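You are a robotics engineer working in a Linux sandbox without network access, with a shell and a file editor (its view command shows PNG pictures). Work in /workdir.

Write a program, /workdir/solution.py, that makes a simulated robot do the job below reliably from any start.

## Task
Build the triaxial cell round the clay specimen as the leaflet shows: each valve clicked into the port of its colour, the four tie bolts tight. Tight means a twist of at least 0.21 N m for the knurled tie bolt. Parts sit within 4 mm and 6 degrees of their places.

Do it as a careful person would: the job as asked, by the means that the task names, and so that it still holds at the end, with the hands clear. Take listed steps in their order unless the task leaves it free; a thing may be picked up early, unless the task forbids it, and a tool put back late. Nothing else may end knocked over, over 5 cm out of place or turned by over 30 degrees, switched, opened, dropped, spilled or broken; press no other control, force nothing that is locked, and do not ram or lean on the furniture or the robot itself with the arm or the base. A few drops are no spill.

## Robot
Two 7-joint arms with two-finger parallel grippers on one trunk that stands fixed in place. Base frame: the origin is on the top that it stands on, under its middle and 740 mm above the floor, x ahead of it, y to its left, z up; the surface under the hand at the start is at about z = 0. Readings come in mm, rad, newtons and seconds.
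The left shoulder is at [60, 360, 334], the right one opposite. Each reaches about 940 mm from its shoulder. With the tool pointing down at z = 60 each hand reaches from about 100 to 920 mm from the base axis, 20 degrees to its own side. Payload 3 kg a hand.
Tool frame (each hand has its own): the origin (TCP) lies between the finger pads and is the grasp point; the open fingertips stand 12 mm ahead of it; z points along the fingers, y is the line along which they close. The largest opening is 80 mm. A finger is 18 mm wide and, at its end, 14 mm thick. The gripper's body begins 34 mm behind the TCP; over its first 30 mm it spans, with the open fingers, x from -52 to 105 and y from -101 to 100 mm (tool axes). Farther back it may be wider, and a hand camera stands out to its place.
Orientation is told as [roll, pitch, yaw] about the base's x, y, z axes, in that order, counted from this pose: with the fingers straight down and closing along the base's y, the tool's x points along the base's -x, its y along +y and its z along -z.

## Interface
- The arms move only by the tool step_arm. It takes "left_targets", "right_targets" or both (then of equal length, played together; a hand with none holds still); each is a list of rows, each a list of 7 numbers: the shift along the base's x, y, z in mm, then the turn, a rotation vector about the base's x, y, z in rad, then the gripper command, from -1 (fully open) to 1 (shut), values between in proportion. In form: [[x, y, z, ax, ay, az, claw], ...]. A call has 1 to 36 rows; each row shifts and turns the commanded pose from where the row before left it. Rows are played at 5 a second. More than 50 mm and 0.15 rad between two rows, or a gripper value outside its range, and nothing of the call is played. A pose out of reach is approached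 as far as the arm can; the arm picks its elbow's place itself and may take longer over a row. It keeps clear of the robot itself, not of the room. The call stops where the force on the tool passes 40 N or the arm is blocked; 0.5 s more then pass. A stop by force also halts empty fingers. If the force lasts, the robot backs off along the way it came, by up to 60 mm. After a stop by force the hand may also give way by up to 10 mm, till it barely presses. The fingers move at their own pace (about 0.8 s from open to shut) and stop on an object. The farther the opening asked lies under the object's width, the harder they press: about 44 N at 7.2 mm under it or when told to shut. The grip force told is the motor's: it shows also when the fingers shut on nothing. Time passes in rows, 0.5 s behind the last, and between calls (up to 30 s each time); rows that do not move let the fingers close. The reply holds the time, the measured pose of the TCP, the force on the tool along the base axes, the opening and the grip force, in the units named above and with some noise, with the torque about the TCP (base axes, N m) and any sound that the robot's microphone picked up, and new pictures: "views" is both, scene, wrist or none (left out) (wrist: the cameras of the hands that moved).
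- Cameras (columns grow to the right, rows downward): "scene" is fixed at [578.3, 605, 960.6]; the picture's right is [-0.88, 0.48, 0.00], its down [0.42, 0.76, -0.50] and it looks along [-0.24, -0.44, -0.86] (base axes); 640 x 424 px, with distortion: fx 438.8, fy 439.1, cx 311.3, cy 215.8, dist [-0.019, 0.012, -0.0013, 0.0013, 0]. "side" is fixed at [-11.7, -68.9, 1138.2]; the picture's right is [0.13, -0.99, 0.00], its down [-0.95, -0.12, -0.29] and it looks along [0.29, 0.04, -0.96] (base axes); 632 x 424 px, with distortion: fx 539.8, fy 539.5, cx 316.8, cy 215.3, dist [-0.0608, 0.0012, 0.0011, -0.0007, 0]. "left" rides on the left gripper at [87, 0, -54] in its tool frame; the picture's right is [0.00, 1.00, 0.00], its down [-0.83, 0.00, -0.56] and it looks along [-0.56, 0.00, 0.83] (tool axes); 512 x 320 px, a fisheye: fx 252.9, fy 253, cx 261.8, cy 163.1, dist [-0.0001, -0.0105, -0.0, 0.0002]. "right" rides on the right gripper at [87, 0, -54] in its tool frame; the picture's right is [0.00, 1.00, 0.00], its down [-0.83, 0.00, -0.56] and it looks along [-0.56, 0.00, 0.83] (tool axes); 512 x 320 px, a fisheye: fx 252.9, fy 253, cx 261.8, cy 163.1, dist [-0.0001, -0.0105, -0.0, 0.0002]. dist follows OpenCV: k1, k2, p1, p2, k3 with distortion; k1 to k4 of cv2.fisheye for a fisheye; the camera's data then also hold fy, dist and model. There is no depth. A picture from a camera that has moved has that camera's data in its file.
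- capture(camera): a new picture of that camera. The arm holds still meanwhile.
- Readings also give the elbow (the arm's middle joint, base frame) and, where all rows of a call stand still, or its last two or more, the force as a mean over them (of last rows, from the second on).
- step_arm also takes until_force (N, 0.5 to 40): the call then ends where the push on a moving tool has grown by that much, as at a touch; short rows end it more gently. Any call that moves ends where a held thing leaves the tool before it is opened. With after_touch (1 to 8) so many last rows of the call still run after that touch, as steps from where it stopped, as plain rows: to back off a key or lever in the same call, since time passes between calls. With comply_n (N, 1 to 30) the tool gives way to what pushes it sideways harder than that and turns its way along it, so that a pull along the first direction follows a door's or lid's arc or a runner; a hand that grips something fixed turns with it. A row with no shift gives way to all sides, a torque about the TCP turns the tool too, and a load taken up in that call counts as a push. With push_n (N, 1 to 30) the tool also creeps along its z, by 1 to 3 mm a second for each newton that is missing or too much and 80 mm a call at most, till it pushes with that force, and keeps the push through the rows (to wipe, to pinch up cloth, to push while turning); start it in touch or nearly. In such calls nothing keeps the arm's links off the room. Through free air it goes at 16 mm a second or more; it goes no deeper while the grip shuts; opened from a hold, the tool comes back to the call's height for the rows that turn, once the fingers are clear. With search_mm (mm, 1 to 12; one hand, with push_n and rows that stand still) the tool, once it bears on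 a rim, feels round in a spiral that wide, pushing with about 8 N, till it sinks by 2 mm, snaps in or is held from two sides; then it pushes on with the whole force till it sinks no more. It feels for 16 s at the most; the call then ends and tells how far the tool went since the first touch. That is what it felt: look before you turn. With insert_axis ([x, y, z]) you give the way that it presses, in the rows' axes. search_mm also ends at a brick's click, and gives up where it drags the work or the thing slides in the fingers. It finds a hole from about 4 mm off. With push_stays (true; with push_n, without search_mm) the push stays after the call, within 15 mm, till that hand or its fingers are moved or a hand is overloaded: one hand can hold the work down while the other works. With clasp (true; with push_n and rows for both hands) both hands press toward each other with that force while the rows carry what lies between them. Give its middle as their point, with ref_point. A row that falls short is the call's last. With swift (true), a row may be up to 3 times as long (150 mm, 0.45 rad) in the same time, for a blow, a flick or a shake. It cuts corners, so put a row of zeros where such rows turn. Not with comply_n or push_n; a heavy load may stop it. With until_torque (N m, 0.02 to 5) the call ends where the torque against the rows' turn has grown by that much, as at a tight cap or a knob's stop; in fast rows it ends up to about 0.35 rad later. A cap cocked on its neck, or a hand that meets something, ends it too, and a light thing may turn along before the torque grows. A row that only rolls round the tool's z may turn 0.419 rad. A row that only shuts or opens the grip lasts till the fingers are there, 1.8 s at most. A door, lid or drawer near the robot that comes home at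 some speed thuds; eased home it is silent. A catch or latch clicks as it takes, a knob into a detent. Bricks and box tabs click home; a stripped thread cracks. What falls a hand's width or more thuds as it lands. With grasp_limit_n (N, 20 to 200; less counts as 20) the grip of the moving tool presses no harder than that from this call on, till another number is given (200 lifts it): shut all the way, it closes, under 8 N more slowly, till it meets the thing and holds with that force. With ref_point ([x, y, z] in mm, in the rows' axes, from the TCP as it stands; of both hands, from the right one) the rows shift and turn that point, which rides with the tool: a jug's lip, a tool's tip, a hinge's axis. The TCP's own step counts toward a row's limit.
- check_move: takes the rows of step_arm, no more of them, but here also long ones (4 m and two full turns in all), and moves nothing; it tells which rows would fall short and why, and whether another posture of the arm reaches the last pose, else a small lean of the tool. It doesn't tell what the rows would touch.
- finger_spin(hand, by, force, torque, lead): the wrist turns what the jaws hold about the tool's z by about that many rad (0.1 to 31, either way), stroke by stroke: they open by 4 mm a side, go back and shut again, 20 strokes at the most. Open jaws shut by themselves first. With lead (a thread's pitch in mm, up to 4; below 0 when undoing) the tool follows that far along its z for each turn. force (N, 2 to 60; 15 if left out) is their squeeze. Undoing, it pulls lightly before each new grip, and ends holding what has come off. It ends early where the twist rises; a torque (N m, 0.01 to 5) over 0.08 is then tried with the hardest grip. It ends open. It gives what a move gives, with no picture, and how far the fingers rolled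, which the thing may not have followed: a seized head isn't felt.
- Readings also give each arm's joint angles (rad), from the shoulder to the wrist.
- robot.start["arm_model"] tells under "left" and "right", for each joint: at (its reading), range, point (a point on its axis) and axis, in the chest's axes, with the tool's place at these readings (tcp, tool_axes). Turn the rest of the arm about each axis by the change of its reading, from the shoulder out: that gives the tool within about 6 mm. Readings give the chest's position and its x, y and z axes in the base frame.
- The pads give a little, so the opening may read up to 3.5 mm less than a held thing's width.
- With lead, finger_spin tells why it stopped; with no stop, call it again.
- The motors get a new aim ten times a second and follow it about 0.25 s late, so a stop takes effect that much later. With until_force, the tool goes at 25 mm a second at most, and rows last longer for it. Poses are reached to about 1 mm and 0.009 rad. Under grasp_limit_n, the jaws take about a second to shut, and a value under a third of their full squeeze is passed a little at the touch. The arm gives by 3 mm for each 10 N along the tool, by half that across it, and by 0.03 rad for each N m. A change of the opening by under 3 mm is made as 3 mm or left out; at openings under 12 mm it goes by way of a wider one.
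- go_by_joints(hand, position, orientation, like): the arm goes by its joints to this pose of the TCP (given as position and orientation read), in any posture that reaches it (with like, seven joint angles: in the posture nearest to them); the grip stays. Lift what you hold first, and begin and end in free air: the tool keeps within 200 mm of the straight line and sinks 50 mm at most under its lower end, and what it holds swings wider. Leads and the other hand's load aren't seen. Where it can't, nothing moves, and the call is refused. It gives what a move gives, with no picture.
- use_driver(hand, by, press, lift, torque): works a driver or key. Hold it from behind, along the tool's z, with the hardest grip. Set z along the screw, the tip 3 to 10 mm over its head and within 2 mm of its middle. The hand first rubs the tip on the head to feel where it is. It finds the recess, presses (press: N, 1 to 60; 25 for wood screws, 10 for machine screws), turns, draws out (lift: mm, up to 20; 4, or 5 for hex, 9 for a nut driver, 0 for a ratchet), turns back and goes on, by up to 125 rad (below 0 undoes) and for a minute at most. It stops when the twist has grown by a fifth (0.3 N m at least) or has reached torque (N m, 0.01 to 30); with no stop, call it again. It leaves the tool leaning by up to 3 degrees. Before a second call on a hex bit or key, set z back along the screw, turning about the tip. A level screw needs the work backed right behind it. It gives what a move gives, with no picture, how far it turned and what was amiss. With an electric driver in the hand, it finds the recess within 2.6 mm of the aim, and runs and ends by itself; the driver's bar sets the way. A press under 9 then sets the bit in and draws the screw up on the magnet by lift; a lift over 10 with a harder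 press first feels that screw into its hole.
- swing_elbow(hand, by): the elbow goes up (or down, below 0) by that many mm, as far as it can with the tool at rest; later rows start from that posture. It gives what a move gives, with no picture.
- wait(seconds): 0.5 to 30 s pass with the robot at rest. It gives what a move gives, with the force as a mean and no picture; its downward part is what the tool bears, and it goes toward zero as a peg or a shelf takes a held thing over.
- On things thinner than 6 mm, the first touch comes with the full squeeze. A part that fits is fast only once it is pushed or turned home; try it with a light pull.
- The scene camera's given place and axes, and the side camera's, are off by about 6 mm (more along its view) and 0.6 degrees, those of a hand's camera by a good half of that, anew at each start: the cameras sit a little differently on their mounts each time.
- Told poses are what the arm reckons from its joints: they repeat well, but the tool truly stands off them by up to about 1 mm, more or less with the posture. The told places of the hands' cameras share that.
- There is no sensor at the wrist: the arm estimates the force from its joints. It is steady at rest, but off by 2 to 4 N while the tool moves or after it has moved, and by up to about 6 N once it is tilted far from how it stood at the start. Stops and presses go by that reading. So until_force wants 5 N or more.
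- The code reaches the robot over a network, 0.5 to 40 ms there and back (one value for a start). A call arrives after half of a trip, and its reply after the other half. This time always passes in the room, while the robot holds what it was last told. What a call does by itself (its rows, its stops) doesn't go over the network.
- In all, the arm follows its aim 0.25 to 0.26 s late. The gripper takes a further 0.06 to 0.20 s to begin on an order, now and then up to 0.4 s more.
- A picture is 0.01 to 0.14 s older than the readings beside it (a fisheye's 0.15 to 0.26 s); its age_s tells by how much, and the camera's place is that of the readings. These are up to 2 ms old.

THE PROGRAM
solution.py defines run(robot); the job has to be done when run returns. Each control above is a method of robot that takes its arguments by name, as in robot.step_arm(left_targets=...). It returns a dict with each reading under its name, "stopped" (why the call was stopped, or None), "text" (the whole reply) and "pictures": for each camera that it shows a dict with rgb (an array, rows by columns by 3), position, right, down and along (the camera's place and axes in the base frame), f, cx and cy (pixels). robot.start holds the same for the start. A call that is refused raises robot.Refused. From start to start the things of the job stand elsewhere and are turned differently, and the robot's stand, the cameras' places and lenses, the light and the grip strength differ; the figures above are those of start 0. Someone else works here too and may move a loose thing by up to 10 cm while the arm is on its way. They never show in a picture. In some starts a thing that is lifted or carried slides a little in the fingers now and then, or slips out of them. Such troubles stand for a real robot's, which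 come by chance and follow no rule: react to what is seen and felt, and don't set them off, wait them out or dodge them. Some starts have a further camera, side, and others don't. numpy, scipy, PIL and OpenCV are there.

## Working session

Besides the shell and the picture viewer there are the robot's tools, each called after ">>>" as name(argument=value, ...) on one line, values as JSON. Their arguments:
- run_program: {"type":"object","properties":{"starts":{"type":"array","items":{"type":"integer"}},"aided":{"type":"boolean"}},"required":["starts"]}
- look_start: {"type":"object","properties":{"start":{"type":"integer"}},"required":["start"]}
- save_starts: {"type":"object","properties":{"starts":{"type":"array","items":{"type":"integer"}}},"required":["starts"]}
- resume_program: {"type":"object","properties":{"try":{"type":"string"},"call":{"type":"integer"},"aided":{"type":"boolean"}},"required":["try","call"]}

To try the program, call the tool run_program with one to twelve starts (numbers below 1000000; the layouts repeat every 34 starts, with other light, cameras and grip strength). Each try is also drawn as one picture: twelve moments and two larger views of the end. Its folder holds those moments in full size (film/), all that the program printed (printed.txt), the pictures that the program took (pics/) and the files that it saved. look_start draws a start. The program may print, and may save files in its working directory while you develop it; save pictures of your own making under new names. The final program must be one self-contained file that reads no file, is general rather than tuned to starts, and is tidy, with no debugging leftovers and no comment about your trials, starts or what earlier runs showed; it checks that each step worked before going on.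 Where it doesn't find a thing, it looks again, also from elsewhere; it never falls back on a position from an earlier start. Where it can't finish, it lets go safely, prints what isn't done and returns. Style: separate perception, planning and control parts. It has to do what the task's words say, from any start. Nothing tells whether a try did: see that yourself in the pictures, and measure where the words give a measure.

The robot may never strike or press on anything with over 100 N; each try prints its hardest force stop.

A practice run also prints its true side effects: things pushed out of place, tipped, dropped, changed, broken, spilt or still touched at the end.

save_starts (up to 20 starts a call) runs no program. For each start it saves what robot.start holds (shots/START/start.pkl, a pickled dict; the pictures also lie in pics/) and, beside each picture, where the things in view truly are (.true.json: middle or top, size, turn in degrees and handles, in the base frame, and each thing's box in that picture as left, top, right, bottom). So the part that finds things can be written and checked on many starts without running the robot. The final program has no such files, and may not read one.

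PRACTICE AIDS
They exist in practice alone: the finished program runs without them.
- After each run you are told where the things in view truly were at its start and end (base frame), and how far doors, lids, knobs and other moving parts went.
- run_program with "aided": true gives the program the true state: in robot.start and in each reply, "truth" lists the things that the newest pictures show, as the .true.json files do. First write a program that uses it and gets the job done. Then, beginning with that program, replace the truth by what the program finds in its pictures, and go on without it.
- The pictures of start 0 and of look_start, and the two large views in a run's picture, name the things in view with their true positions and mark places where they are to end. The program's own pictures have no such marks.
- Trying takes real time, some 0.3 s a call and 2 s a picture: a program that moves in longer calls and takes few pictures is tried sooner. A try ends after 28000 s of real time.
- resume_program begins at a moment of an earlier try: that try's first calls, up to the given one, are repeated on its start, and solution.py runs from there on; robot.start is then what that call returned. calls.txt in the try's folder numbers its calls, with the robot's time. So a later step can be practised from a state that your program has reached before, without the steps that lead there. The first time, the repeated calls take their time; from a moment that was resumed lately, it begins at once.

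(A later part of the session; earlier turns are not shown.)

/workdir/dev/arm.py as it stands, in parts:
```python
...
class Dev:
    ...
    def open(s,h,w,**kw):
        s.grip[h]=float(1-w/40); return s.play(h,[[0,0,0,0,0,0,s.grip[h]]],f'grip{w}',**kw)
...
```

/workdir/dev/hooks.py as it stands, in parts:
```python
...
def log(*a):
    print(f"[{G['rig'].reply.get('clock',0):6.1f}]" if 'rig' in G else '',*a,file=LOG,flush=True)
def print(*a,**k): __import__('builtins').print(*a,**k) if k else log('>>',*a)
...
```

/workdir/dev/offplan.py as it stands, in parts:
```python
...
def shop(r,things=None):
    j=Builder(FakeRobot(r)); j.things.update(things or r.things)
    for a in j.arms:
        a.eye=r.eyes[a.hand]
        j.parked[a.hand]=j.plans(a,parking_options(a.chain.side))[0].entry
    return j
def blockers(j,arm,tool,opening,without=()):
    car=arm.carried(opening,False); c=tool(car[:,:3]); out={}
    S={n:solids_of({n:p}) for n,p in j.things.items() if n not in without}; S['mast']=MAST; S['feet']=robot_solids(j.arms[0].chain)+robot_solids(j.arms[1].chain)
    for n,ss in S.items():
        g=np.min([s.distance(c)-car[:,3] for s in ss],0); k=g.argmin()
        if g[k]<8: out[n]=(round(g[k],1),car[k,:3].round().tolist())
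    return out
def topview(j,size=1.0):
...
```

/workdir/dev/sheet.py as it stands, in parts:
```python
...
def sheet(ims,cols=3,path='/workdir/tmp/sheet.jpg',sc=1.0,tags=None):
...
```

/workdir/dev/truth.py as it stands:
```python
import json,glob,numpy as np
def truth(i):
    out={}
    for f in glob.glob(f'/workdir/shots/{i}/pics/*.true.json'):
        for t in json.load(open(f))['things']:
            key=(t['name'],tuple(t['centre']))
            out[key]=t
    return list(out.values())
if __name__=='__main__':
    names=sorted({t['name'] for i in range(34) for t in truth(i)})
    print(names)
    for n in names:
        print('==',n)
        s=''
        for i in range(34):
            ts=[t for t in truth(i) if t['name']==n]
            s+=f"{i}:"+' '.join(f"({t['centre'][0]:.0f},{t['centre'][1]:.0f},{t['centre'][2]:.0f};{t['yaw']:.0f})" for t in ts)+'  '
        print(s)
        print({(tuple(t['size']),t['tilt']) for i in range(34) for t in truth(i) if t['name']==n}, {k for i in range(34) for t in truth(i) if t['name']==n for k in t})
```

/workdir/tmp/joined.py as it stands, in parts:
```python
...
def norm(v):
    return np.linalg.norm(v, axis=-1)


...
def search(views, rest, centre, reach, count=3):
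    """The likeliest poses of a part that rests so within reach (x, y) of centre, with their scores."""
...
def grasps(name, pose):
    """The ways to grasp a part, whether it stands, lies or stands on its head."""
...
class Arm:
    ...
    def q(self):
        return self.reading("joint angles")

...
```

View /workdir/tmp/sheet.jpg

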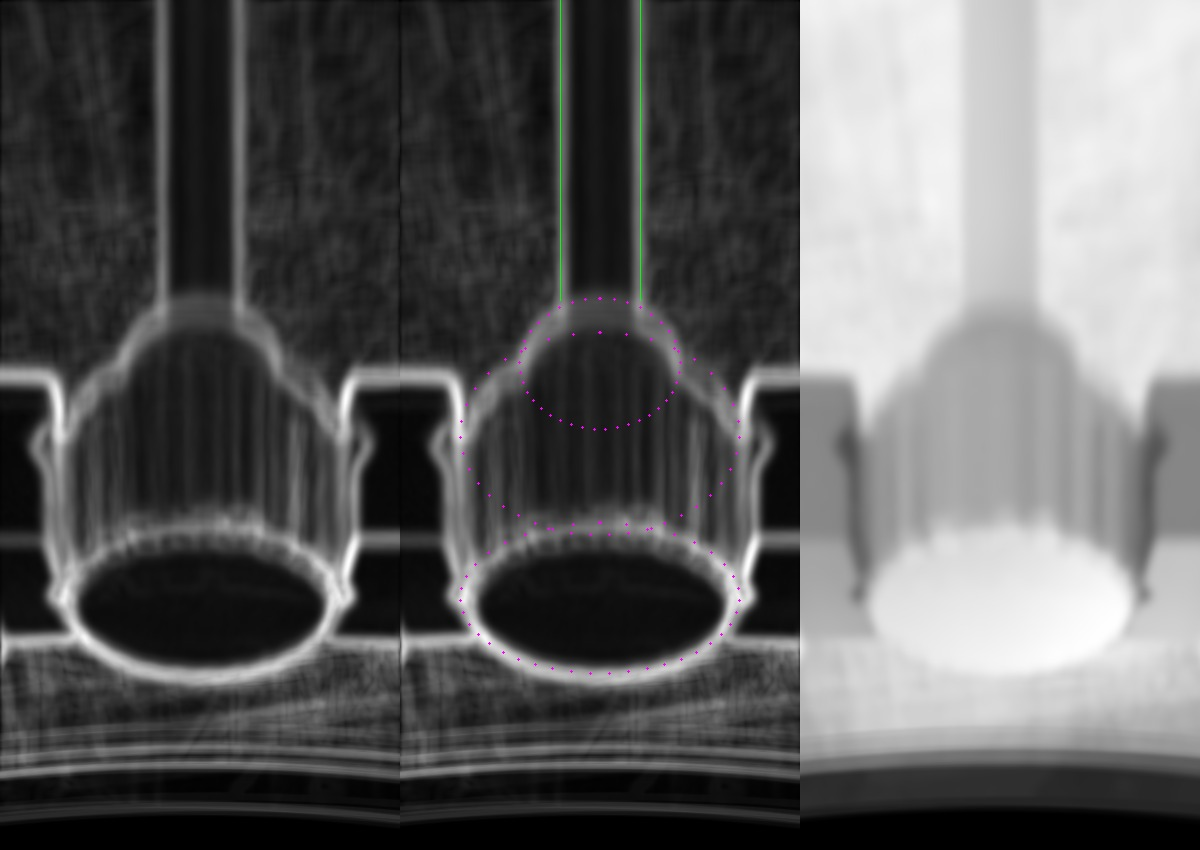

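```bash
cd /workdir; sed -n 338,520p runs/031_start17/log.txt | cut -c1-230 | grep -v "measure refit\|around plate\|best_for" 
```

```text
[ 866.2] == insert_bolt bolt 3
[ 879.8]    around bolt 3 #96 q0.89 n95 moved [-0.7 -0.2  0. ] err [-0.3 -0.3 -0.5] tilt 0.0/0
[ 884.5]     step_arm {'until_force': 9} L p=[295.1, -271.3, 189.8] F=[0.7, -0.4, -2.2] Tz=0.06 w=42.5 g=0.2 
[ 885.6]     step_arm {'grasp_limit_n': 200} L p=[295.2, -271.3, 190.0] F=[0.6, -0.4, -2.0] Tz=0.06 w=27.5 g=36.1 
[ 891.7]    held bolt 3 #97 q0.92 n118 moved [-5.67 -0.85  1.94  0.16 -0.    0.  ] err [ 2.7 -4.5 -1.6] tilt 0.3/0 before err [0.3 0.6 0.4] tilt 0.2/0
[ 894.8]    held bolt 3 #98 q0.92 n119 moved [-0.04 -0.21  0.03  0.08  0.   -0.  ] err [ 3.2 -4.7 -2.3] tilt 0.4/0 before err [ 3.3 -4.6 -2.3] tilt 0.3/0
[ 897.5]     step_arm {'until_force': 6.0} L p=[330.1, 89.2, 363.0] F=[0.1, -1.3, -1.2] Tz=0.31 w=27.5 g=35.5 @ 6 (left hand): touch
[ 897.5]    lower short 7.7 end off [-0.3 -0.5  7.7] end [331.4  83.8 177.2]
[ 901.7]     step_arm {'until_force': 6.0} L p=[329.7, 90.6, 362.9] F=[0.2, 0.2, -0.1] Tz=-0.01 w=27.5 g=36.6 @ 6 (left hand): touch
[ 901.7]    lower short 7.6 end off [-0.2  0.1  7.6] end [331.   85.4 177.1]
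[ 905.8]     step_arm {'until_force': 6.0} L p=[330.7, 88.9, 362.9] F=[-0.1, -1.0, 0.1] Tz=0.05 w=27.5 g=35.3 @ 6 (left hand): touch
[ 905.8]    lower short 7.6 end off [-0.5  0.2  7.6] end [332.   83.7 177.1]
[ 910.0]     step_arm {'until_force': 6.0} L p=[331.4, 87.6, 363.2] F=[-1.9, 0.7, -0.7] Tz=-0.14 w=27.5 g=36.2 @ 6 (left hand): touch
[ 910.0]    lower short 7.9 end off [ 0.1 -0.1  7.9] end [332.8  82.3 177.4]
[ 913.4]     step_arm {'until_force': 6.0} L p=[330.4, 90.1, 363.0] F=[-2.2, 0.5, -1.4] Tz=0.1 w=27.5 g=36.5 @ 6 (left hand): touch
[ 913.4]    lower short 7.7 end off [-0.5 -0.1  7.7] end [331.7  84.9 177.2]
[ 918.4]     step_arm {'until_force': 6.0} L p=[329.2, 91.5, 363.0] F=[-0.7, -1.1, 0.0] Tz=0.08 w=27.5 g=35.9 @ 7 (left hand): touch
[ 918.4]    lower short 7.7 end off [ 0.2 -0.3  7.7] end [330.6  86.2 177.2]
[ 923.2]     step_arm {'until_force': 6.0} L p=[331.5, 89.0, 363.2] F=[-0.4, -2.0, 0.7] Tz=0.01 w=27.5 g=36.1 @ 6 (left hand): touch
[ 923.2]    lower short 7.9 end off [-0.3 -0.   7.9] end [332.8  83.8 177.4]
[ 928.1]     step_arm {'until_force': 6.0} L p=[328.6, 90.1, 363.2] F=[1.1, -0.4, -1.6] Tz=-0.02 w=27.5 g=35.7 @ 6 (left hand): touch
[ 928.1]    lower short 7.9 end off [-0.1  0.3  7.9] end [329.9  84.9 177.4]
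[ 931.5]     step_arm {'until_force': 6.0} L p=[329.9, 87.8, 363.1] F=[-1.1, 0.2, -0.6] Tz=0.13 w=27.5 g=35.9 @ 6 (left hand): touch
[ 931.5]    lower short 7.8 end off [-0.1 -0.   7.8] end [331.3  82.5 177.3]
[ 936.5]     step_arm {'until_force': 6.0} L p=[331.5, 90.9, 363.0] F=[-3.2, -0.2, 0.2] Tz=0.03 w=27.4 g=35.9 @ 6 (left hand): touch
[ 936.5]    lower short 7.7 end off [ 0.5 -0.2  7.7] end [333.   85.4 177.2]
[ 941.2]     step_arm {'until_force': 6.0} L p=[329.2, 92.3, 362.9] F=[-1.2, 0.6, 0.2] Tz=-0.02 w=27.4 g=36.0 @ 5 (left hand): touch
[ 941.2]    lower short 7.6 end off [ 0.6 -0.1  7.6] end [330.6  87.  177.1]
[ 944.7]     step_arm {'until_force': 6.0} L p=[332.0, 87.4, 363.0] F=[0.3, -1.1, -1.0] Tz=0.09 w=27.4 g=35.9 @ 6 (left hand): touch
[ 944.7]    lower short 7.7 end off [-0.  -0.1  7.7] end [333.5  81.9 177.2]
[ 948.2]     step_arm {'until_force': 6.0} L p=[330.8, 91.9, 362.9] F=[-1.6, -0.4, 0.5] Tz=-0.11 w=27.4 g=35.9 @ 6 (left hand): touch
[ 948.2]    lower short 7.6 end off [ 0.4 -0.1  7.6] end [332.3  86.4 177.1]
[ 951.5]     step_arm {'until_force': 6.0} L p=[329.0, 89.1, 362.8] F=[0.7, 0.9, -1.1] Tz=0.2 w=27.4 g=35.5 @ 6 (left hand): touch
[ 951.5]    lower short 7.5 end off [0.2 0.1 7.5] end [330.5  84.  177. ]
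[ 955.7]     step_arm {'until_force': 6.0} L p=[327.9, 92.1, 363.0] F=[-1.1, -0.8, -1.0] Tz=0.19 w=27.4 g=36.1 @ 6 (left hand): touch
[ 955.7]    lower short 7.7 end off [ 0.1 -0.   7.7] end [329.4  86.6 177.2]
[ 959.2]     step_arm {'until_force': 6.0} L p=[332.2, 88.6, 363.1] F=[-0.6, 0.3, -0.6] Tz=0.04 w=27.4 g=36.0 @ 6 (left hand): touch
[ 959.2]    lower short 7.8 end off [-0.1 -0.3  7.8] end [333.7  83.1 177.3]
[ 962.6]     step_arm {'until_force': 6.0} L p=[331.3, 87.0, 363.0] F=[-0.4, 0.4, -0.4] Tz=0.23 w=27.4 g=36.0 @ 6 (left hand): touch
[ 962.6]    lower short 7.7 end off [-0.2  0.6  7.7] end [332.3  81.7 177.2]
[ 966.4]     step_arm {'until_force': 6.0} L p=[332.3, 85.2, 355.2] F=[-1.2, 0.9, -1.9] Tz=0.24 w=27.4 g=36.0 
[ 966.4]    lower short -0.1 end off [ 0.2 -0.9 -0.1] end [333.7  79.9 169.4]
[ 966.4]    dab in at [ 2.04 -4.43 -0.01]
[ 970.5]     step_arm {'until_force': 10} L p=[328.7, 90.1, 307.3] F=[-1.4, -1.4, -3.3] Tz=0.08 w=27.4 g=35.7 
[ 970.5]    lower short -0.3 end off [-0.1 -0.1 -0.2] end [331.   84.  121.6]
[ 973.1]     step_arm {'until_force': 10} L p=[329.2, 89.7, 260.0] F=[0.7, -4.3, -3.5] Tz=0.05 w=27.4 g=35.8 
[ 973.1]    lower short -0.3 end off [ 1.  -0.3 -0.3] end [331.8  83.8  74.2]
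[ 975.6]     step_arm {'until_force': 10} L p=[328.8, 88.7, 214.9] F=[1.4, -7.5, 0.5] Tz=0.03 w=27.4 g=36.3 
[ 975.6]    lower short 1.8 end off [ 0.3 -1.2  1.8] end [330.9  82.9  29.1]
[ 980.0]     step_arm {'until_force': 6.0} L p=[328.8, 89.1, 210.8] F=[-1.9, -8.8, -2.9] Tz=0.06 w=27.4 g=35.7 @ 4 (left hand): touch
[ 980.0]    lower short 6.9 end off [0.6 0.4 6.9] end [331.1  84.5  25. ]
[ 982.8]     step_arm {'until_force': 6.0} L p=[329.0, 89.2, 210.8] F=[-0.4, -6.5, -3.2] Tz=-0.02 w=27.4 g=36.6 @ 4 (left hand): touch
[ 982.8]    lower short 3.4 end off [-0.8  1.7  3.4] end [329.8  85.   25. ]
[ 988.0]     step_arm {'until_force': 6.0} L p=[329.3, 89.2, 206.8] F=[-0.4, -5.3, -2.6] Tz=0.15 w=27.4 g=36.1 
[ 988.0]    lower short -0.6 end off [ 0.8  0.5 -0.6] end [331.8  83.6  21. ]
[ 988.0]    dab in at [ 1.2 -0.5 -0. ]
[ 993.0] == insert_bolt bolt 4
[1004.5]    around bolt 4 #100 q0.89 n96 moved [ 0.5 -0.1  0. ] err [ 111.5 -328.6  -16.5] tilt 0.0/4
[1007.7]     step_arm {'until_force': 9} R p=[443.2, -245.1, 189.7] F=[0.7, 0.5, 2.3] Tz=0.09 w=41.8 g=0.0 
[1009.3]     step_arm {'grasp_limit_n': 200} R p=[443.3, -245.1, 190.7] F=[0.7, 0.6, 1.6] Tz=0.07 w=27.9 g=36.1 
[1015.9]    held bolt 4 #101 q0.85 n119 moved [ 0.24  0.47  0.04 -0.12 -0.    0.  ] err [ 88.4  -9.6 193.4] tilt 0.3/6 before err [ 88.5  -9.9 193.5] tilt 0.2/6
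[1018.7]    held bolt 4 #102 q0.86 n119 moved [ 0.01  0.2   0.03 -0.07 -0.    0.  ] err [ 88.4  -6.8 166.2] tilt 0.3/6 before err [ 88.4  -6.9 166.2] tilt 0.4/6
[1023.4]     step_arm {'until_force': 6.0} R p=[422.4, 171.4, 353.1] F=[-1.0, 1.4, 0.9] Tz=0.02 w=27.9 g=36.2 
[1023.4]    lower short -0.2 end off [ 0.7 -0.6 -0.2] end [423.  170.6 169.3]
[1023.4]    dab in at [ 0.72 -0.61  0.01]
[1025.9]     step_arm {'until_force': 10} R p=[422.2, 172.1, 304.4] F=[-0.6, 1.1, 0.1] Tz=0.04 w=27.9 g=35.6 
[1025.9]    lower short -1.1 end off [-0.1  0.9 -1.1] end [422.2 171.5 120.6]
[1028.4]     step_arm {'until_force': 10} R p=[421.7, 171.1, 258.9] F=[-0.3, -0.7, 1.0] Tz=0.1 w=27.9 g=36.5 
[1028.4]    lower short 0.6 end off [-0.6  0.2  0.6] end [421.7 170.5  75.1]
[1031.0]     step_arm {'until_force': 10} R p=[423.0, 170.6, 210.9] F=[-0.2, -0.2, -0.3] Tz=0.15 w=27.9 g=35.6 
[1031.0]    lower short -0.2 end off [ 0.7 -0.  -0.2] end [423.  170.   27.1]
[1034.7]     step_arm {'until_force': 6.0} R p=[422.8, 170.2, 204.6] F=[-0.5, -0.6, 1.4] Tz=0.16 w=27.5 g=36.0 @ 5 (right hand): touch
[1034.7]    lower short 2.7 end off [ 0.3 -0.9  2.7] end [422.6 169.   20.8]
[1040.0]     step_arm {'until_force': 6.0} R p=[422.2, 171.4, 204.9] F=[-0.5, 0.0, 2.2] Tz=0.17 w=26.9 g=36.5 @ 5 (right hand): touch
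[1040.0]    lower short 3.0 end off [ 0.3 -0.4  3. ] end [421.9 169.9  21.1]
[1045.2]     step_arm {'until_force': 6.0} R p=[422.0, 171.0, 207.1] F=[0.0, -0.4, 1.8] Tz=0.15 w=27.4 g=35.8 @ 4 (right hand): touch
[1045.2]    lower short 5.2 end off [-0.3  1.   5.2] end [423.4 170.9  23.3]
[1050.5]     step_arm {'until_force': 6.0} R p=[422.8, 171.2, 207.3] F=[-0.1, 0.4, 2.9] Tz=0.09 w=27.4 g=36.1 @ 5 (right hand): touch
[1050.5]    lower short 3.6 end off [-0.9  0.6  3.6] end [421.  170.5  23.5]
[1055.8]     step_arm {'until_force': 6.0} R p=[422.5, 170.9, 207.0] F=[0.6, 0.2, 2.8] Tz=0.09 w=27.2 g=35.6 @ 4 (right hand): touch
[1055.8]    lower short 3.1 end off [ 0.  -0.2  3.1] end [422.6 169.5  23.2]
[1061.1]     step_arm {'until_force': 6.0} R p=[422.1, 171.2, 207.1] F=[1.0, 0.0, 2.2] Tz=0.04 w=27.2 g=36.2 @ 5 (right hand): touch
[1061.1]    lower short 3.2 end off [-0.2  0.   3.2] end [423.8 169.3  23.3]
[1064.3]     step_arm {'until_force': 6.0} R p=[422.5, 171.1, 207.0] F=[0.5, 1.0, 2.0] Tz=-0.04 w=27.2 g=36.2 @ 4 (right hand): touch
[1064.3]    lower short 3.1 end off [ 1.  -0.5  3.1] end [423.  169.8  23.2]
[1067.4]     step_arm {'until_force': 6.0} R p=[422.6, 171.4, 207.4] F=[0.3, 0.3, 1.2] Tz=0.05 w=27.2 g=36.0 @ 4 (right hand): touch
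[1067.4]    lower short 3.5 end off [-0.5  0.1  3.5] end [421.1 170.2  23.6]
[1070.6]     step_arm {'until_force': 6.0} R p=[422.6, 171.0, 207.1] F=[0.2, 0.6, 2.7] Tz=-0.03 w=27.2 g=36.0 @ 5 (right hand): touch
[1070.6]    lower short 3.1 end off [ 0.6 -1.1  3.1] end [422.8 169.7  23.3]
[1073.8]     step_arm {'until_force': 6.0} R p=[422.8, 170.8, 207.1] F=[1.3, 1.1, 3.0] Tz=-0.04 w=27.2 g=35.7 @ 5 (right hand): touch
[1073.8]    lower short 3.1 end off [ 0.2 -0.6  3.1] end [419.7 170.1  23.4]
[1079.1]     step_arm {'until_force': 6.0} R p=[423.0, 170.6, 204.4] F=[0.4, 2.6, -1.0] Tz=-0.06 w=26.9 g=36.1 @ 5 (right hand): touch
[1079.1]    lower short 0.4 end off [0.4 1.1 0.4] end [422.2 172.3  20.6]
[1079.1]    dab in at [-0.05  2.31 -0.02]
[1084.2] == run_down bolt 1
[1098.0]     step_arm {'grasp_limit_n': 20} L p=[334.5, 175.0, 248.4] F=[-0.6, 0.4, -0.9] Tz=0.02 w=0.0 g=27.2 
[1100.2]     step_arm {'until_force': 6.0} L p=[334.5, 173.2, 226.5] F=[0.6, 1.6, -1.7] Tz=0.07 w=0.0 g=28.0 @ 4 (left hand): touch
[1102.1]     sound moves bolt 1 -4.2
[1102.1]    sound bolt 1 z 23.5 felt 23.2
[1104.4]     step_arm {'until_force': 9} L p=[334.5, 173.2, 208.0] F=[-1.0, -1.9, -1.4] Tz=0.02 w=38.1 g=0.1 
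[1105.3]     step_arm {'grasp_limit_n': 200} L p=[334.5, 173.4, 208.1] F=[-0.7, -2.1, -0.9] Tz=0.03 w=26.9 g=35.8 
[1109.9]     step_arm {'until_force': 6} L p=[334.2, 173.1, 211.3] F=[-0.4, -1.4, -3.0] Tz=-0.05 w=26.9 g=35.8 
[1111.2]     step_arm {'until_force': 6.0} L p=[334.3, 173.3, 207.9] F=[-0.9, -0.9, 1.2] Tz=0.04 w=26.9 g=36.4 @ 4 (left hand): touch
[1111.2]    is_held_down False
[1116.9]     step_arm {'grasp_limit_n': 200} L p=[333.4, 173.0, 207.5] F=[-0.1, -1.1, 0.0] Tz=0.09 w=27.5 g=36.0 
[1121.5]     step_arm {'until_force': 6} L p=[333.3, 172.9, 211.0] F=[-0.7, -1.6, -3.1] Tz=-0.1 w=27.5 g=35.8 
[1123.1]     step_arm {'until_force': 6.0} L p=[333.3, 172.4, 204.7] F=[-2.2, -2.0, 0.0] Tz=-0.09 w=27.0 g=36.0 @ 4 (left hand): touch
[1123.1]    is_held_down False
[1129.4]     step_arm {'grasp_limit_n': 200} L p=[334.1, 172.6, 206.8] F=[1.1, -3.7, -0.3] Tz=-0.06 w=27.0 g=35.9 
[1134.0]     step_arm {'until_force': 6} L p=[333.1, 172.7, 205.9] F=[-1.9, -3.7, -1.1] Tz=0.01 w=26.9 g=35.8 @ 3 (left hand): touch
[1134.0]    is_held_down True
[1139.3]     step_arm {'grasp_limit_n': 200} L p=[334.3, 172.9, 205.9] F=[-0.4, -4.9, -1.8] Tz=0.04 w=27.4 g=35.7 
[1148.2]     step_arm {'grasp_limit_n': 200} L p=[333.8, 172.7, 205.4] F=[-0.2, 0.0, -0.1] Tz=0.24 w=27.0 g=36.2 
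[1157.7]     step_arm {'grasp_limit_n': 200} L p=[333.9, 172.8, 204.2] F=[-1.0, -1.0, -1.1] Tz=0.08 w=27.4 g=35.8 
[1168.6]     step_arm {'grasp_limit_n': 200} L p=[334.2, 172.6, 203.9] F=[-2.0, 0.4, -1.8] Tz=0.16 w=27.4 g=35.7 
[1178.0]     step_arm {'grasp_limit_n': 200} L p=[334.0, 172.7, 202.1] F=[-0.3, -2.0, -1.7] Tz=-0.09 w=27.0 g=35.9 
[1187.9]     step_arm {'grasp_limit_n': 200} L p=[333.9, 172.8, 201.9] F=[-0.7, -2.9, -0.5] Tz=0.08 w=27.4 g=36.6 
[1199.0]     step_arm {'grasp_limit_n': 200} L p=[333.9, 172.8, 200.3] F=[-1.7, -0.2, -2.5] Tz=0.03 w=27.0 g=36.2 
[1207.2]     step_arm {'grasp_limit_n': 200} L p=[333.9, 172.8, 199.6] F=[-1.4, 0.1, -1.8] Tz=0.02 w=27.4 g=35.4 
[1216.2]     step_arm {'grasp_limit_n': 200} L p=[333.8, 172.9, 199.3] F=[-1.3, -0.8, -1.2] Tz=0.05 w=27.4 g=36.0 
[1226.8]     step_arm {'grasp_limit_n': 200} L p=[334.3, 173.3, 198.0] F=[0.0, 3.3, -1.5] Tz=0.12 w=27.2 g=35.5 
[1234.2] >> Trouble: the bolt 1 turns and turns without getting tight.
[1234.2] == recover
[1237.5] == run_down bolt 1
[1243.6]     step_arm {'grasp_limit_n': 20} L p=[333.9, 173.0, 241.9] F=[-0.7, -0.1, -1.0] Tz=-0.04 w=0.0 g=28.1 
[1247.4]     step_arm {'until_force': 6.0} L p=[332.4, 171.8, 214.7] F=[0.4, -1.5, 0.6] Tz=0.29 w=0.0 g=28.1 @ 9 (left hand): touch
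[1249.3]    sound bolt 1 z 13.2 felt 11.5
[1253.0]     step_arm {'until_force': 9} L p=[331.6, 172.6, 197.5] F=[-1.3, -1.1, -0.9] Tz=0.18 w=38.1 g=0.2 
[1254.1]     step_arm {'grasp_limit_n': 200} L p=[332.6, 174.1, 197.4] F=[1.0, 3.6, -1.3] Tz=0.13 w=27.2 g=36.0 
[1259.1] == run_down bolt 2
[1267.0]    find plate None None
[1267.0] >> Trouble: the plate is not where it was.
[1267.0] == recover
[1270.3] == seek plate
[1286.6]    find plate [374.64 130.25 161.  ] err [ 0.6  0.3 -3. ] tilt 0.0/4 yaw -0.6
[1286.6] == run_down bolt 2
[1296.5]    find plate None None
[1296.5] >> Trouble: the plate is not where it was.
[1296.5] == recover
[1299.9] == seek plate
[1316.3]    find plate [374.74 129.79 161.  ] err [ 0.7 -0.2 -3. ] tilt 0.0/4 yaw -0.4
[1316.3] == run_down bolt 2
[1327.0]    find plate None None
[1327.0] >> Trouble: the plate is not where it was.
[1327.0] == recover
[1330.3] == seek plate
[1347.2]    find plate [374.7  130.29 161.  ] err [ 0.7  0.3 -3. ] tilt 0.0/4 yaw -0.7
```

```bash
cd /workdir; cat > tmp/slides.py <<'E'
import re,glob,numpy as np
for f in sorted(glob.glob('runs/0[23]*/log.txt')):
    for l in open(f):
        m=re.search(r'held (.*?) #(\d+) q([\d.]+) n(\d+) moved \[(.*?)\] (.*)',l)
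        if m:
            v=np.array(m[5].split(),float)
            if np.linalg.norm(v[:3])>2.6 or abs(v[4])>3.5: print(f[5:17],m[1],m[2],m[3],v.round(1),m[6][:110])
E
python3 tmp/slides.py | tail -50
```

```text
022_start28/ valve red 29 0.86 [-0.3  0.2 -0.8 -0.   3.7  0. ] err [ 0.3  0.8 -0.3] tilt 88.8/85 before err [-0.   1.1  0.5] tilt 85.0/85
022_start28/ valve red 32 0.94 [ 2.4  0.1  0.8 -0.   4.   0. ] err [-0.1  0.1 -0.5] tilt 4.0/4 before err [-0.9  0.2  0.4] tilt 0.0/4
022_start28/ bolt 1 90 0.91 [ 3.2 -0.1  0.5  0.1  1.4 -0. ] err [ 1.7  0.5 -0.9] tilt 1.5/0 before err [ 2.5  0.3 -0.4] tilt 0.1/0
022_start28/ bolt 2 94 0.90 [-3.1  0.8  1.  -0.2 -0.3 -0. ] err [ 84.   94.9 193.1] tilt 0.5/0 before err [ 81.3  95.1 194.1] tilt 0.1/0
022_start28/ bolt 2 101 0.92 [-2.9  0.2  0.6 -0.  -0.5  0. ] err [ 84.3  96.7 165.9] tilt 0.4/0 before err [ 82.3  97.1 166.4] tilt 0.5/0
022_start28/ bolt 3 106 0.74 [-8.1 -0.2  0.8  0.1 -1.7  0. ] err [ 5.1 -1.1 -0.4] tilt 1.8/0 before err [0.1 0.3 0.4] tilt 0.0/0
022_start28/ bolt 3 108 0.82 [-5.7 -0.1  0.3  0.  -1.4  0. ] err [ 7.9 -4.2 -2.6] tilt 1.6/1 before err [ 5.1 -2.5 -2.2] tilt 0.2/1
022_start28/ bolt 3 109 0.86 [-3.1  0.3  0.2 -0.1 -0.8 -0. ] err [10.1 -4.7 -2.4] tilt 0.2/3 before err [ 8.5 -3.9 -2.1] tilt 0.6/3
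022_start28/ bolt 3 110 0.87 [ 4.8 -0.2 -0.4  0.1  1.1  0. ] err [ 7.8 -1.1 -2.7] tilt 1.2/4 before err [10.7 -1.8 -3.4] tilt 0.1/4
022_start28/ bolt 3 112 0.73 [ 3.6 -0.1 -0.3  0.   1.1  0. ] err [ 5.9 -1.6 -2.1] tilt 0.9/2 before err [ 7.6 -2.  -2.4] tilt 0.3/2
022_start28/ bolt 3 113 0.83 [ 8.6 -0.3 -0.9  0.1  2.4  0. ] err [ 1.3 -0.2 -0.5] tilt 2.7/1 before err [ 5.8 -1.2 -1.4] tilt 0.4/1
023_start28/ bolt 3 9 0.72 [-3.4 -0.5  0.4  0.2 -0.   0. ] err [ 2.9 -0.6 -0.5] tilt 0.4/0 before err [-0.4  0.5 -0.1] tilt 0.2/0
026_start5/l valve red 44 0.97 [ 3.8  0.2  0.  -0.   2.8  0. ] err [-0.7  0.3  1.5] tilt 2.8/3 before err [-2.2 -1.9  1.6] tilt 0.1/3
031_start14/ bolt 3 99 0.77 [-6.4 -0.7  2.6  0.2  0.   0. ] err [-88.5   4.8 192. ] tilt 0.3/0 before err [-86.4  10.9 194.6] tilt 0.1/0
031_start17/ bolt 3 97 0.92 [-5.7 -0.8  1.9  0.2 -0.   0. ] err [ 2.7 -4.5 -1.6] tilt 0.3/0 before err [0.3 0.6 0.4] tilt 0.2/0
031_start18/ valve red 32 0.95 [ 0.7  0.1  2.8 -0.   1.6  0. ] err [-0.1  0.1  0. ] tilt 1.6/1 before err [-0.   0.1  2.8] tilt 0.1/1
031_start9/l stone 1 81 0.95 [-0.1 -0.1  3.6 -0.   0.3  0. ] err [-0.5 -0.  -0. ] tilt 0.4/0 before err [-0.4 -0.2  3.6] tilt 0.2/0
031_start9/l bolt 1 110 0.86 [-5.6 -0.7  1.3  0.2  0.   0. ] err [-6.   0.8 -2.1] tilt 0.4/0 before err [-0.4  0.4 -0.8] tilt 0.2/0
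```

```bash
cd /workdir; grep -n "" runs/031_start18/log.txt | sed -n 385,470p | cut -c1-200 | grep -v "measure refit\|around plate"; grep -n "left the hand\|slip" runs/0[23]*/log.txt | cut -c1-200 | head -30
```

```text
385:[ 986.0]    dab in at [ 1.07  0.57 -0.01]
386:[ 991.3] == insert_bolt bolt 3
387:[ 991.3]    best_for_either left cost 0.6 own 0.0
388:[ 991.3]    best_for_either ('bolt 3', 'left cost 0.6 own 0.0')
389:[ 991.3]    best_for_either left cost 0.6 own 0.0
390:[ 991.3]    best_for_either ('bolt 3', 'left cost 0.6 own 0.0')
391:[1001.9]    around bolt 3 #104 q0.87 n95 moved [ 0.2 -0.1  0. ] err [ 0.1  0.2 -0.5] tilt 0.0/0
392:[1005.8]     step_arm {'until_force': 9} L p=[393.2, -213.5, 189.9] F=[-0.6, 0.8, 0.4] Tz=-0.14 w=41.4 g=0.0 
393:[1006.7]     step_arm {'grasp_limit_n': 200} L p=[393.1, -213.3, 189.9] F=[-0.2, 1.4, 0.5] Tz=-0.18 w=27.2 g=42.7 
394:[1010.4]     go_by_joints {} L p=[394.9, -86.2, 403.4] F=[0.7, -0.4, -1.7] Tz=-0.29 w=0.0 g=21.4 heard: thud | stopped (left hand): the held thing left the tool; the commanded pose is now the meas
395:[1010.4] >> Trouble: the left arm was stopped on its way: stopped (left hand): the held thing left the tool; the commanded pose is now the measured one.
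396:[1010.4] == recover
397:[1011.4]     wait {'seconds': 0.5} L p=[394.9, -86.2, 403.3] F=[0.6, -0.4, -1.8] Tz=-0.3 w=0.0 g=21.5 heard: thud
398:[1013.5] == seek bolt 3
399:[1033.2]    around bolt 3 #105 q0.58 n335 moved [0.1 0.2 0. ] err [1.1 2.  0.7] tilt 86.6/87
400:[1033.2]    find bolt 3 [400.85 -67.17   3.99] err [1.1 2.  0.7] tilt 86.6/87
401:[1033.2] == insert_bolt bolt 3
402:[1033.2]    best_for_either None
403:[1033.2]    best_for_either ('bolt 3', None)
404:[1033.2]    best_for_either None
405:[1033.2]    best_for_either ('bolt 3', None)
406:[1033.2]    best_for_either None
407:[1033.2]    best_for_either ('bolt 3', None)
408:[1033.2]    best_for_either None
409:[1033.2]    best_for_either ('bolt 3', None)
410:[1033.2] >> Trouble: no hand has room at the bolt 3.
411:[1033.2] == recover
412:[1037.4] == insert_bolt bolt 3
413:[1037.4]    best_for_either None
414:[1037.4]    best_for_either ('bolt 3', None)
415:[1037.4]    best_for_either None
416:[1037.4]    best_for_either ('bolt 3', None)
417:[1037.4]    best_for_either None
418:[1037.4]    best_for_either ('bolt 3', None)
419:[1037.4]    best_for_either None
420:[1037.4]    best_for_either ('bolt 3', None)
421:[1037.4] >> Trouble: no hand has room at the bolt 3.
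422:[1037.4] == recover
423:[1039.5] == insert_bolt bolt 3
424:[1039.5]    best_for_either None
425:[1039.5]    best_for_either ('bolt 3', None)
426:[1039.5]    best_for_either None
427:[1039.5]    best_for_either ('bolt 3', None)
428:[1039.5]    best_for_either None
429:[1039.5]    best_for_either ('bolt 3', None)
430:[1039.5]    best_for_either None
431:[1039.5]    best_for_either ('bolt 3', None)
432:[1039.5] >> Trouble: no hand has room at the bolt 3.
433:[1039.5] == recover
434:[1041.5] == insert_bolt bolt 3
435:[1041.5]    best_for_either None
436:[1041.5]    best_for_either ('bolt 3', None)
437:[1041.5]    best_for_either None
438:[1041.5]    best_for_either ('bolt 3', None)
439:[1041.5]    best_for_either None
440:[1041.5]    best_for_either ('bolt 3', None)
441:[1041.5]    best_for_either None
442:[1041.5]    best_for_either ('bolt 3', None)
443:[1041.5] >> Trouble: no hand has room at the bolt 3.
444:[1041.5] == recover
445:[1043.6] == insert_bolt bolt 3
446:[1043.6]    best_for_either None
447:[1043.6]    best_for_either ('bolt 3', None)
448:[1043.6]    best_for_either None
449:[1043.6]    best_for_either ('bolt 3', None)
450:[1043.6]    best_for_either None
451:[1043.6]    best_for_either ('bolt 3', None)
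452:[1043.6]    best_for_either None
453:[1043.6]    best_for_either ('bolt 3', None)
454:[1043.6] >> Trouble: no hand has room at the bolt 3.
455:[1043.6] >> Not done: bolt 3, bolt 4, tightening, piston, anvil
456:[1043.6] == recover
457:[1049.9] real 1249 cpu 159
runs/031_start9/log.txt:55:[ 297.7] >> Trouble: the valve green has left the hand.
```

```bash
cd /workdir/dev; cat offplan.py; cat t_near3.py; cat t_near4.py; cat layouts.py; cat edit.py
```

```text
from off2 import *
class FakeRobot:
    class Refused(Exception): pass
    def __init__(s,r):
        s.start=dict(r.st); s.start['pictures']={h:next(x['pic'] for x in r.S if x['cam']==h) for h in r.chains}
def shop(r,things=None):
    j=Builder(FakeRobot(r)); j.things.update(things or r.things)
    for a in j.arms:
        a.eye=r.eyes[a.hand]
        j.parked[a.hand]=j.plans(a,parking_options(a.chain.side))[0].entry
    return j
def blockers(j,arm,tool,opening,without=()):
    car=arm.carried(opening,False); c=tool(car[:,:3]); out={}
    S={n:solids_of({n:p}) for n,p in j.things.items() if n not in without}; S['mast']=MAST; S['feet']=robot_solids(j.arms[0].chain)+robot_solids(j.arms[1].chain)
    for n,ss in S.items():
        g=np.min([s.distance(c)-car[:,3] for s in ss],0); k=g.argmin()
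        if g[k]<8: out[n]=(round(g[k],1),car[k,:3].round().tolist())
    return out
def topview(j,size=1.0):
    im=np.full((int(760*size),int(1400*size),3),230,np.uint8)
    f=lambda P:(np.c_[700-P[:,1],700-P[:,0]]*size).astype(np.int32)
    S=[(n,s) for n,p in j.things.items() for s in solids_of({n:p})]+[('',s) for s in MAST[:2]+robot_solids(j.arms[0].chain)+robot_solids(j.arms[1].chain)]
    for n,s in S:
        P=np.vstack([s.pose(c*s.half+circle(s.rounding,0,16)) for c in itertools.product((1,-1),repeat=3)])
        col={'valve red':(0,0,255),'valve blue':(255,0,0),'valve green':(0,160,0),'valve yellow':(0,190,220)}.get(n,(60,60,60))
        if n=='leaflet': P=j.things[n](grid((0,180),(-212,212),0))
        cv2.polylines(im,[cv2.convexHull(f(P))],True,col,1,cv2.LINE_AA)
    return im
if __name__=='__main__':
    import sys
    r=Run(sys.argv[1]); j=shop(r,r.view(28).things)
    for n in VALVES:
        o=grasps(n,j.things[n]); p=j.best_for_either(o,[n],28); print(n,p and (p.hand,round(p.cost,1)),blockers(j,j.arms[0],o[0].way[0],28,[n]))
    cv2.imwrite('/workdir/tmp/sheet.jpg',topview(j,0.8))
from t_near4 import *
L={k:{n:Pose(*t) for n,t in T.items()} for k,T in pickle.load(open('/workdir/tmp/layouts.pkl','rb')).items()}; ims=[]
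for k in(4,7,0,6):
    j.things.clear(); j.things.update(L[k]); im=topview(j,0.8)[100:,150:-100]; cv2.putText(im,str(k),(10,30),0,1,(0,0,0)); ims.append(cv2.resize(im,None,fx=0.8,fy=0.8))
cv2.imwrite('/workdir/tmp/sheet.jpg',np.vstack([np.hstack(ims[:2]),np.hstack(ims[2:])]))
def why(k,n,f):
    j.things.clear(); j.things.update(L[k]); O=f(n,j.things[n]); arm=j.arms[0]; res=[]
    room=j.rig.room(arm,[n],j.parked['right'])
    for o in O:
        car=arm.carried(o.note.opening,False); p,R=between(o.way,4); e=ease(room.tool_gaps(p,R,car),car[:,3]).min(); res.append(e)
    res=np.array(res); print(k,n,j.things[n].p,len(O),(res>3).sum())
    for i in np.argsort(-res)[:4]:
        t=O[i].way[-2]; print('   ',round(res[i],1),t.p,'yaw',np.degrees(bearing(t.R[:,1])-np.pi/2).round(),'tilt',np.arcsin(t.R[2,0]).round(2),blockers(j,arm,t,O[i].note.opening,[n]),[[round(p.cost,1) for p in j.plans(a,[O[i]],[n],O[i].note.opening,other_q=j.parked[j.rig.other(a).hand])] for a in j.arms])
why(7,'specimen',grasps); why(4,'valve red',pinches); why(4,'valve red',j.shoves); why(0,'valve red',pinches); why(12,'valve blue',pinches); why(12,'valve blue',j.shoves)
from layouts import *
import time,sys
r=Run('023_start28'); j=shop(r)
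def costs(n):
    out=[]
    for f in(grasps,pinches,j.shoves):
        t=time.time(); p=j.best_for_either(f(n,j.things[n]),n); out.append(f"{p.hand[0]}{p.cost:.1f}({p.option.cost:.1f})" if p else '-')
        if f is grasps and p and p.cost<7: break
    return out
if __name__=='__main__':
  L={k:{n:Pose(*t) for n,t in T.items()} for k,T in pickle.load(open('/workdir/tmp/layouts.pkl','rb')).items()}
  for k,T in L.items():
    j.things.clear(); j.things.update(T); s=[]
    for n in VALVES+list(SEATS)+BOLTS+['piston','anvil']:
        if n not in T: s.append(n+' MISSING'); continue
        c=costs(n)
        if len(c)>1: s.append(f"{n}: {' '.join(c)}")
        if n not in VALVES or n==VALVES[-1]:
            for m in VALVES+[n]: j.things.pop(m,None)
    print(k,' | '.join(s))
  j.things.clear()
  for n,p in(('anvil',(171,-359)),('anvil',(186,-295)),('anvil',(99,-40)),('stone 1',(194,378,17)),('stone 1',(188,308,17)),('stone 1',(203,385,17)),('stone 1',(210,356,17)),('ring',(186,425,17))):
    j.things[n]=Pose(vec(p,0)[:3]); print(n,p,costs(n)); del j.things[n]
from offplan import *
from truth import truth
def snaps(pat):
    d=sorted(glob.glob('/workdir/runs/'+pat))[-1]; return pickle.load(open(d+'/snaps.pkl','rb'))
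def things_of(s): return {n:Pose(*t[1:]) for n,t in s['things'].items()}
if __name__=='__main__':
    for k in (1,2,3,5):
        T=things_of(snaps(f'026_start{k}')[1])
        print(k,{n:(p.p.round().tolist(),round(np.degrees(p.yaw))) for n,p in T.items() if n in('leaflet','tray','valve stand','bolt rack','base')})
        for a,bs in(('tray',['ring','stone 1','stone 2']),('bolt rack',BOLTS+['piston'])): print('  ',[(T[a].inverse()*T[b]).p.round().tolist() for b in bs])
        print('  ',[(np.degrees(bearing(T[v].axis)).round(),T[v].axis[2].round(2),[t['yaw'] for t in truth(k) if t['name']==v.split()[1]+' valve']) for v in VALVES])
def sub(f,a,b,n=1):
    f='/workdir/'+f; s=open(f).read(); assert s.count(a)>=1,(f,a); assert n==0 or s.count(a)==n,(f,a,s.count(a)); open(f,'w').write(s.replace(a,b))
```

```bash
cd /workdir/dev; cat > t_lying.py <<'E'
from layouts import *
r=Run('031_start18'); j=shop(r); n='bolt 3'
print({k:v.p.round().tolist() for k,v in j.things.items()})
for o in grasps(n,j.things[n]): print(o.way[0].p,blockers(j,j.arms[0],o.way[0],22,[n]))
cv2.imwrite('/workdir/tmp/sheet.jpg',topview(j,0.9))
E
python3 t_lying.py
```

```text
{'leaflet': [523.0, 227.0, 0.0], 'base': [386.0, 176.0, 0.0], 'tray': [238.0, 409.0, 0.0], 'bolt rack': [393.0, -212.0, 0.0], 'valve stand': [246.0, -55.0, 0.0], 'bolt 4': [344.0, -222.0, 6.0], 'anvil': [340.0, 53.0, 0.0], 'piston': [295.0, -230.0, 6.0], 'valve red': [292.0, 228.0, 12.0], 'valve green': [296.0, 152.0, 12.0], 'valve blue': [294.0, 190.0, 12.0], 'valve yellow': [298.0, 113.0, 12.0], 'ring': [386.0, 176.0, 22.0], 'stone 1': [385.0, 177.0, 44.0], 'specimen': [387.0, 176.0, 50.0], 'stone 2': [386.0, 176.0, 126.0], 'cap': [387.0, 177.0, 133.0], 'chamber': [386.0, 176.0, 27.0], 'plate': [387.0, 177.0, 161.0], 'bolt 1':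 [340.0, 216.0, 19.0], 'bolt 2': [433.0, 134.0, 19.0], 'bolt 3': [401.0, -67.0, 4.0]}
[ 301.67 -142.89   16.48] {'bolt rack': (np.float64(-0.5), [-12.0, 94.0, -42.0]), 'bolt 4': (np.float64(-11.4), [0.0, 82.0, -58.0])}
[ 301.67 -142.89   16.48] {'bolt rack': (np.float64(-2.8), [-12.0, 94.0, -42.0]), 'bolt 4': (np.float64(-20.8), [0.0, 82.0, -84.0])}
[ 301.67 -142.89   16.48] {'bolt rack': (np.float64(-2.8), [12.0, 94.0, -42.0]), 'bolt 4': (np.float64(-3.1), [0.0, 82.0, -58.0])}
[ 301.67 -142.89   16.48] {'bolt rack': (np.float64(-0.5), [-12.0, 94.0, -42.0]), 'valve stand': (np.float64(7.1), [0.0, -22.0, -12.0]), 'bolt 4': (np.float64(4.7), [0.0, 82.0, -58.0])}
[ 301.67 -142.89   16.48] {'bolt rack': (np.float64(-2.8), [-12.0, 94.0, -42.0]), 'valve stand': (np.float64(5.9), [0.0, -22.0, -12.0]), 'bolt 4': (np.float64(-10.5), [0.0, 70.0, -126.0])}
[ 301.67 -142.89   16.48] {'bolt rack': (np.float64(-2.8), [12.0, 94.0, -42.0])}
[ 301.67 -142.89   16.48] {'bolt rack': (np.float64(-0.5), [-12.0, 94.0, -42.0]), 'bolt 4': (np.float64(-19.2), [0.0, 82.0, -58.0])}
[ 301.67 -142.89   16.48] {'bolt rack': (np.float64(-2.8), [-12.0, 94.0, -42.0]), 'bolt 4': (np.float64(-13.1), [0.0, 82.0, -58.0]), 'piston': (np.float64(3.4), [0.0, 70.0, -126.0])}
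[ 301.67 -142.89   16.48] {'bolt rack': (np.float64(-2.8), [12.0, 94.0, -42.0]), 'bolt 4': (np.float64(-18.2), [0.0, 82.0, -58.0])}
```

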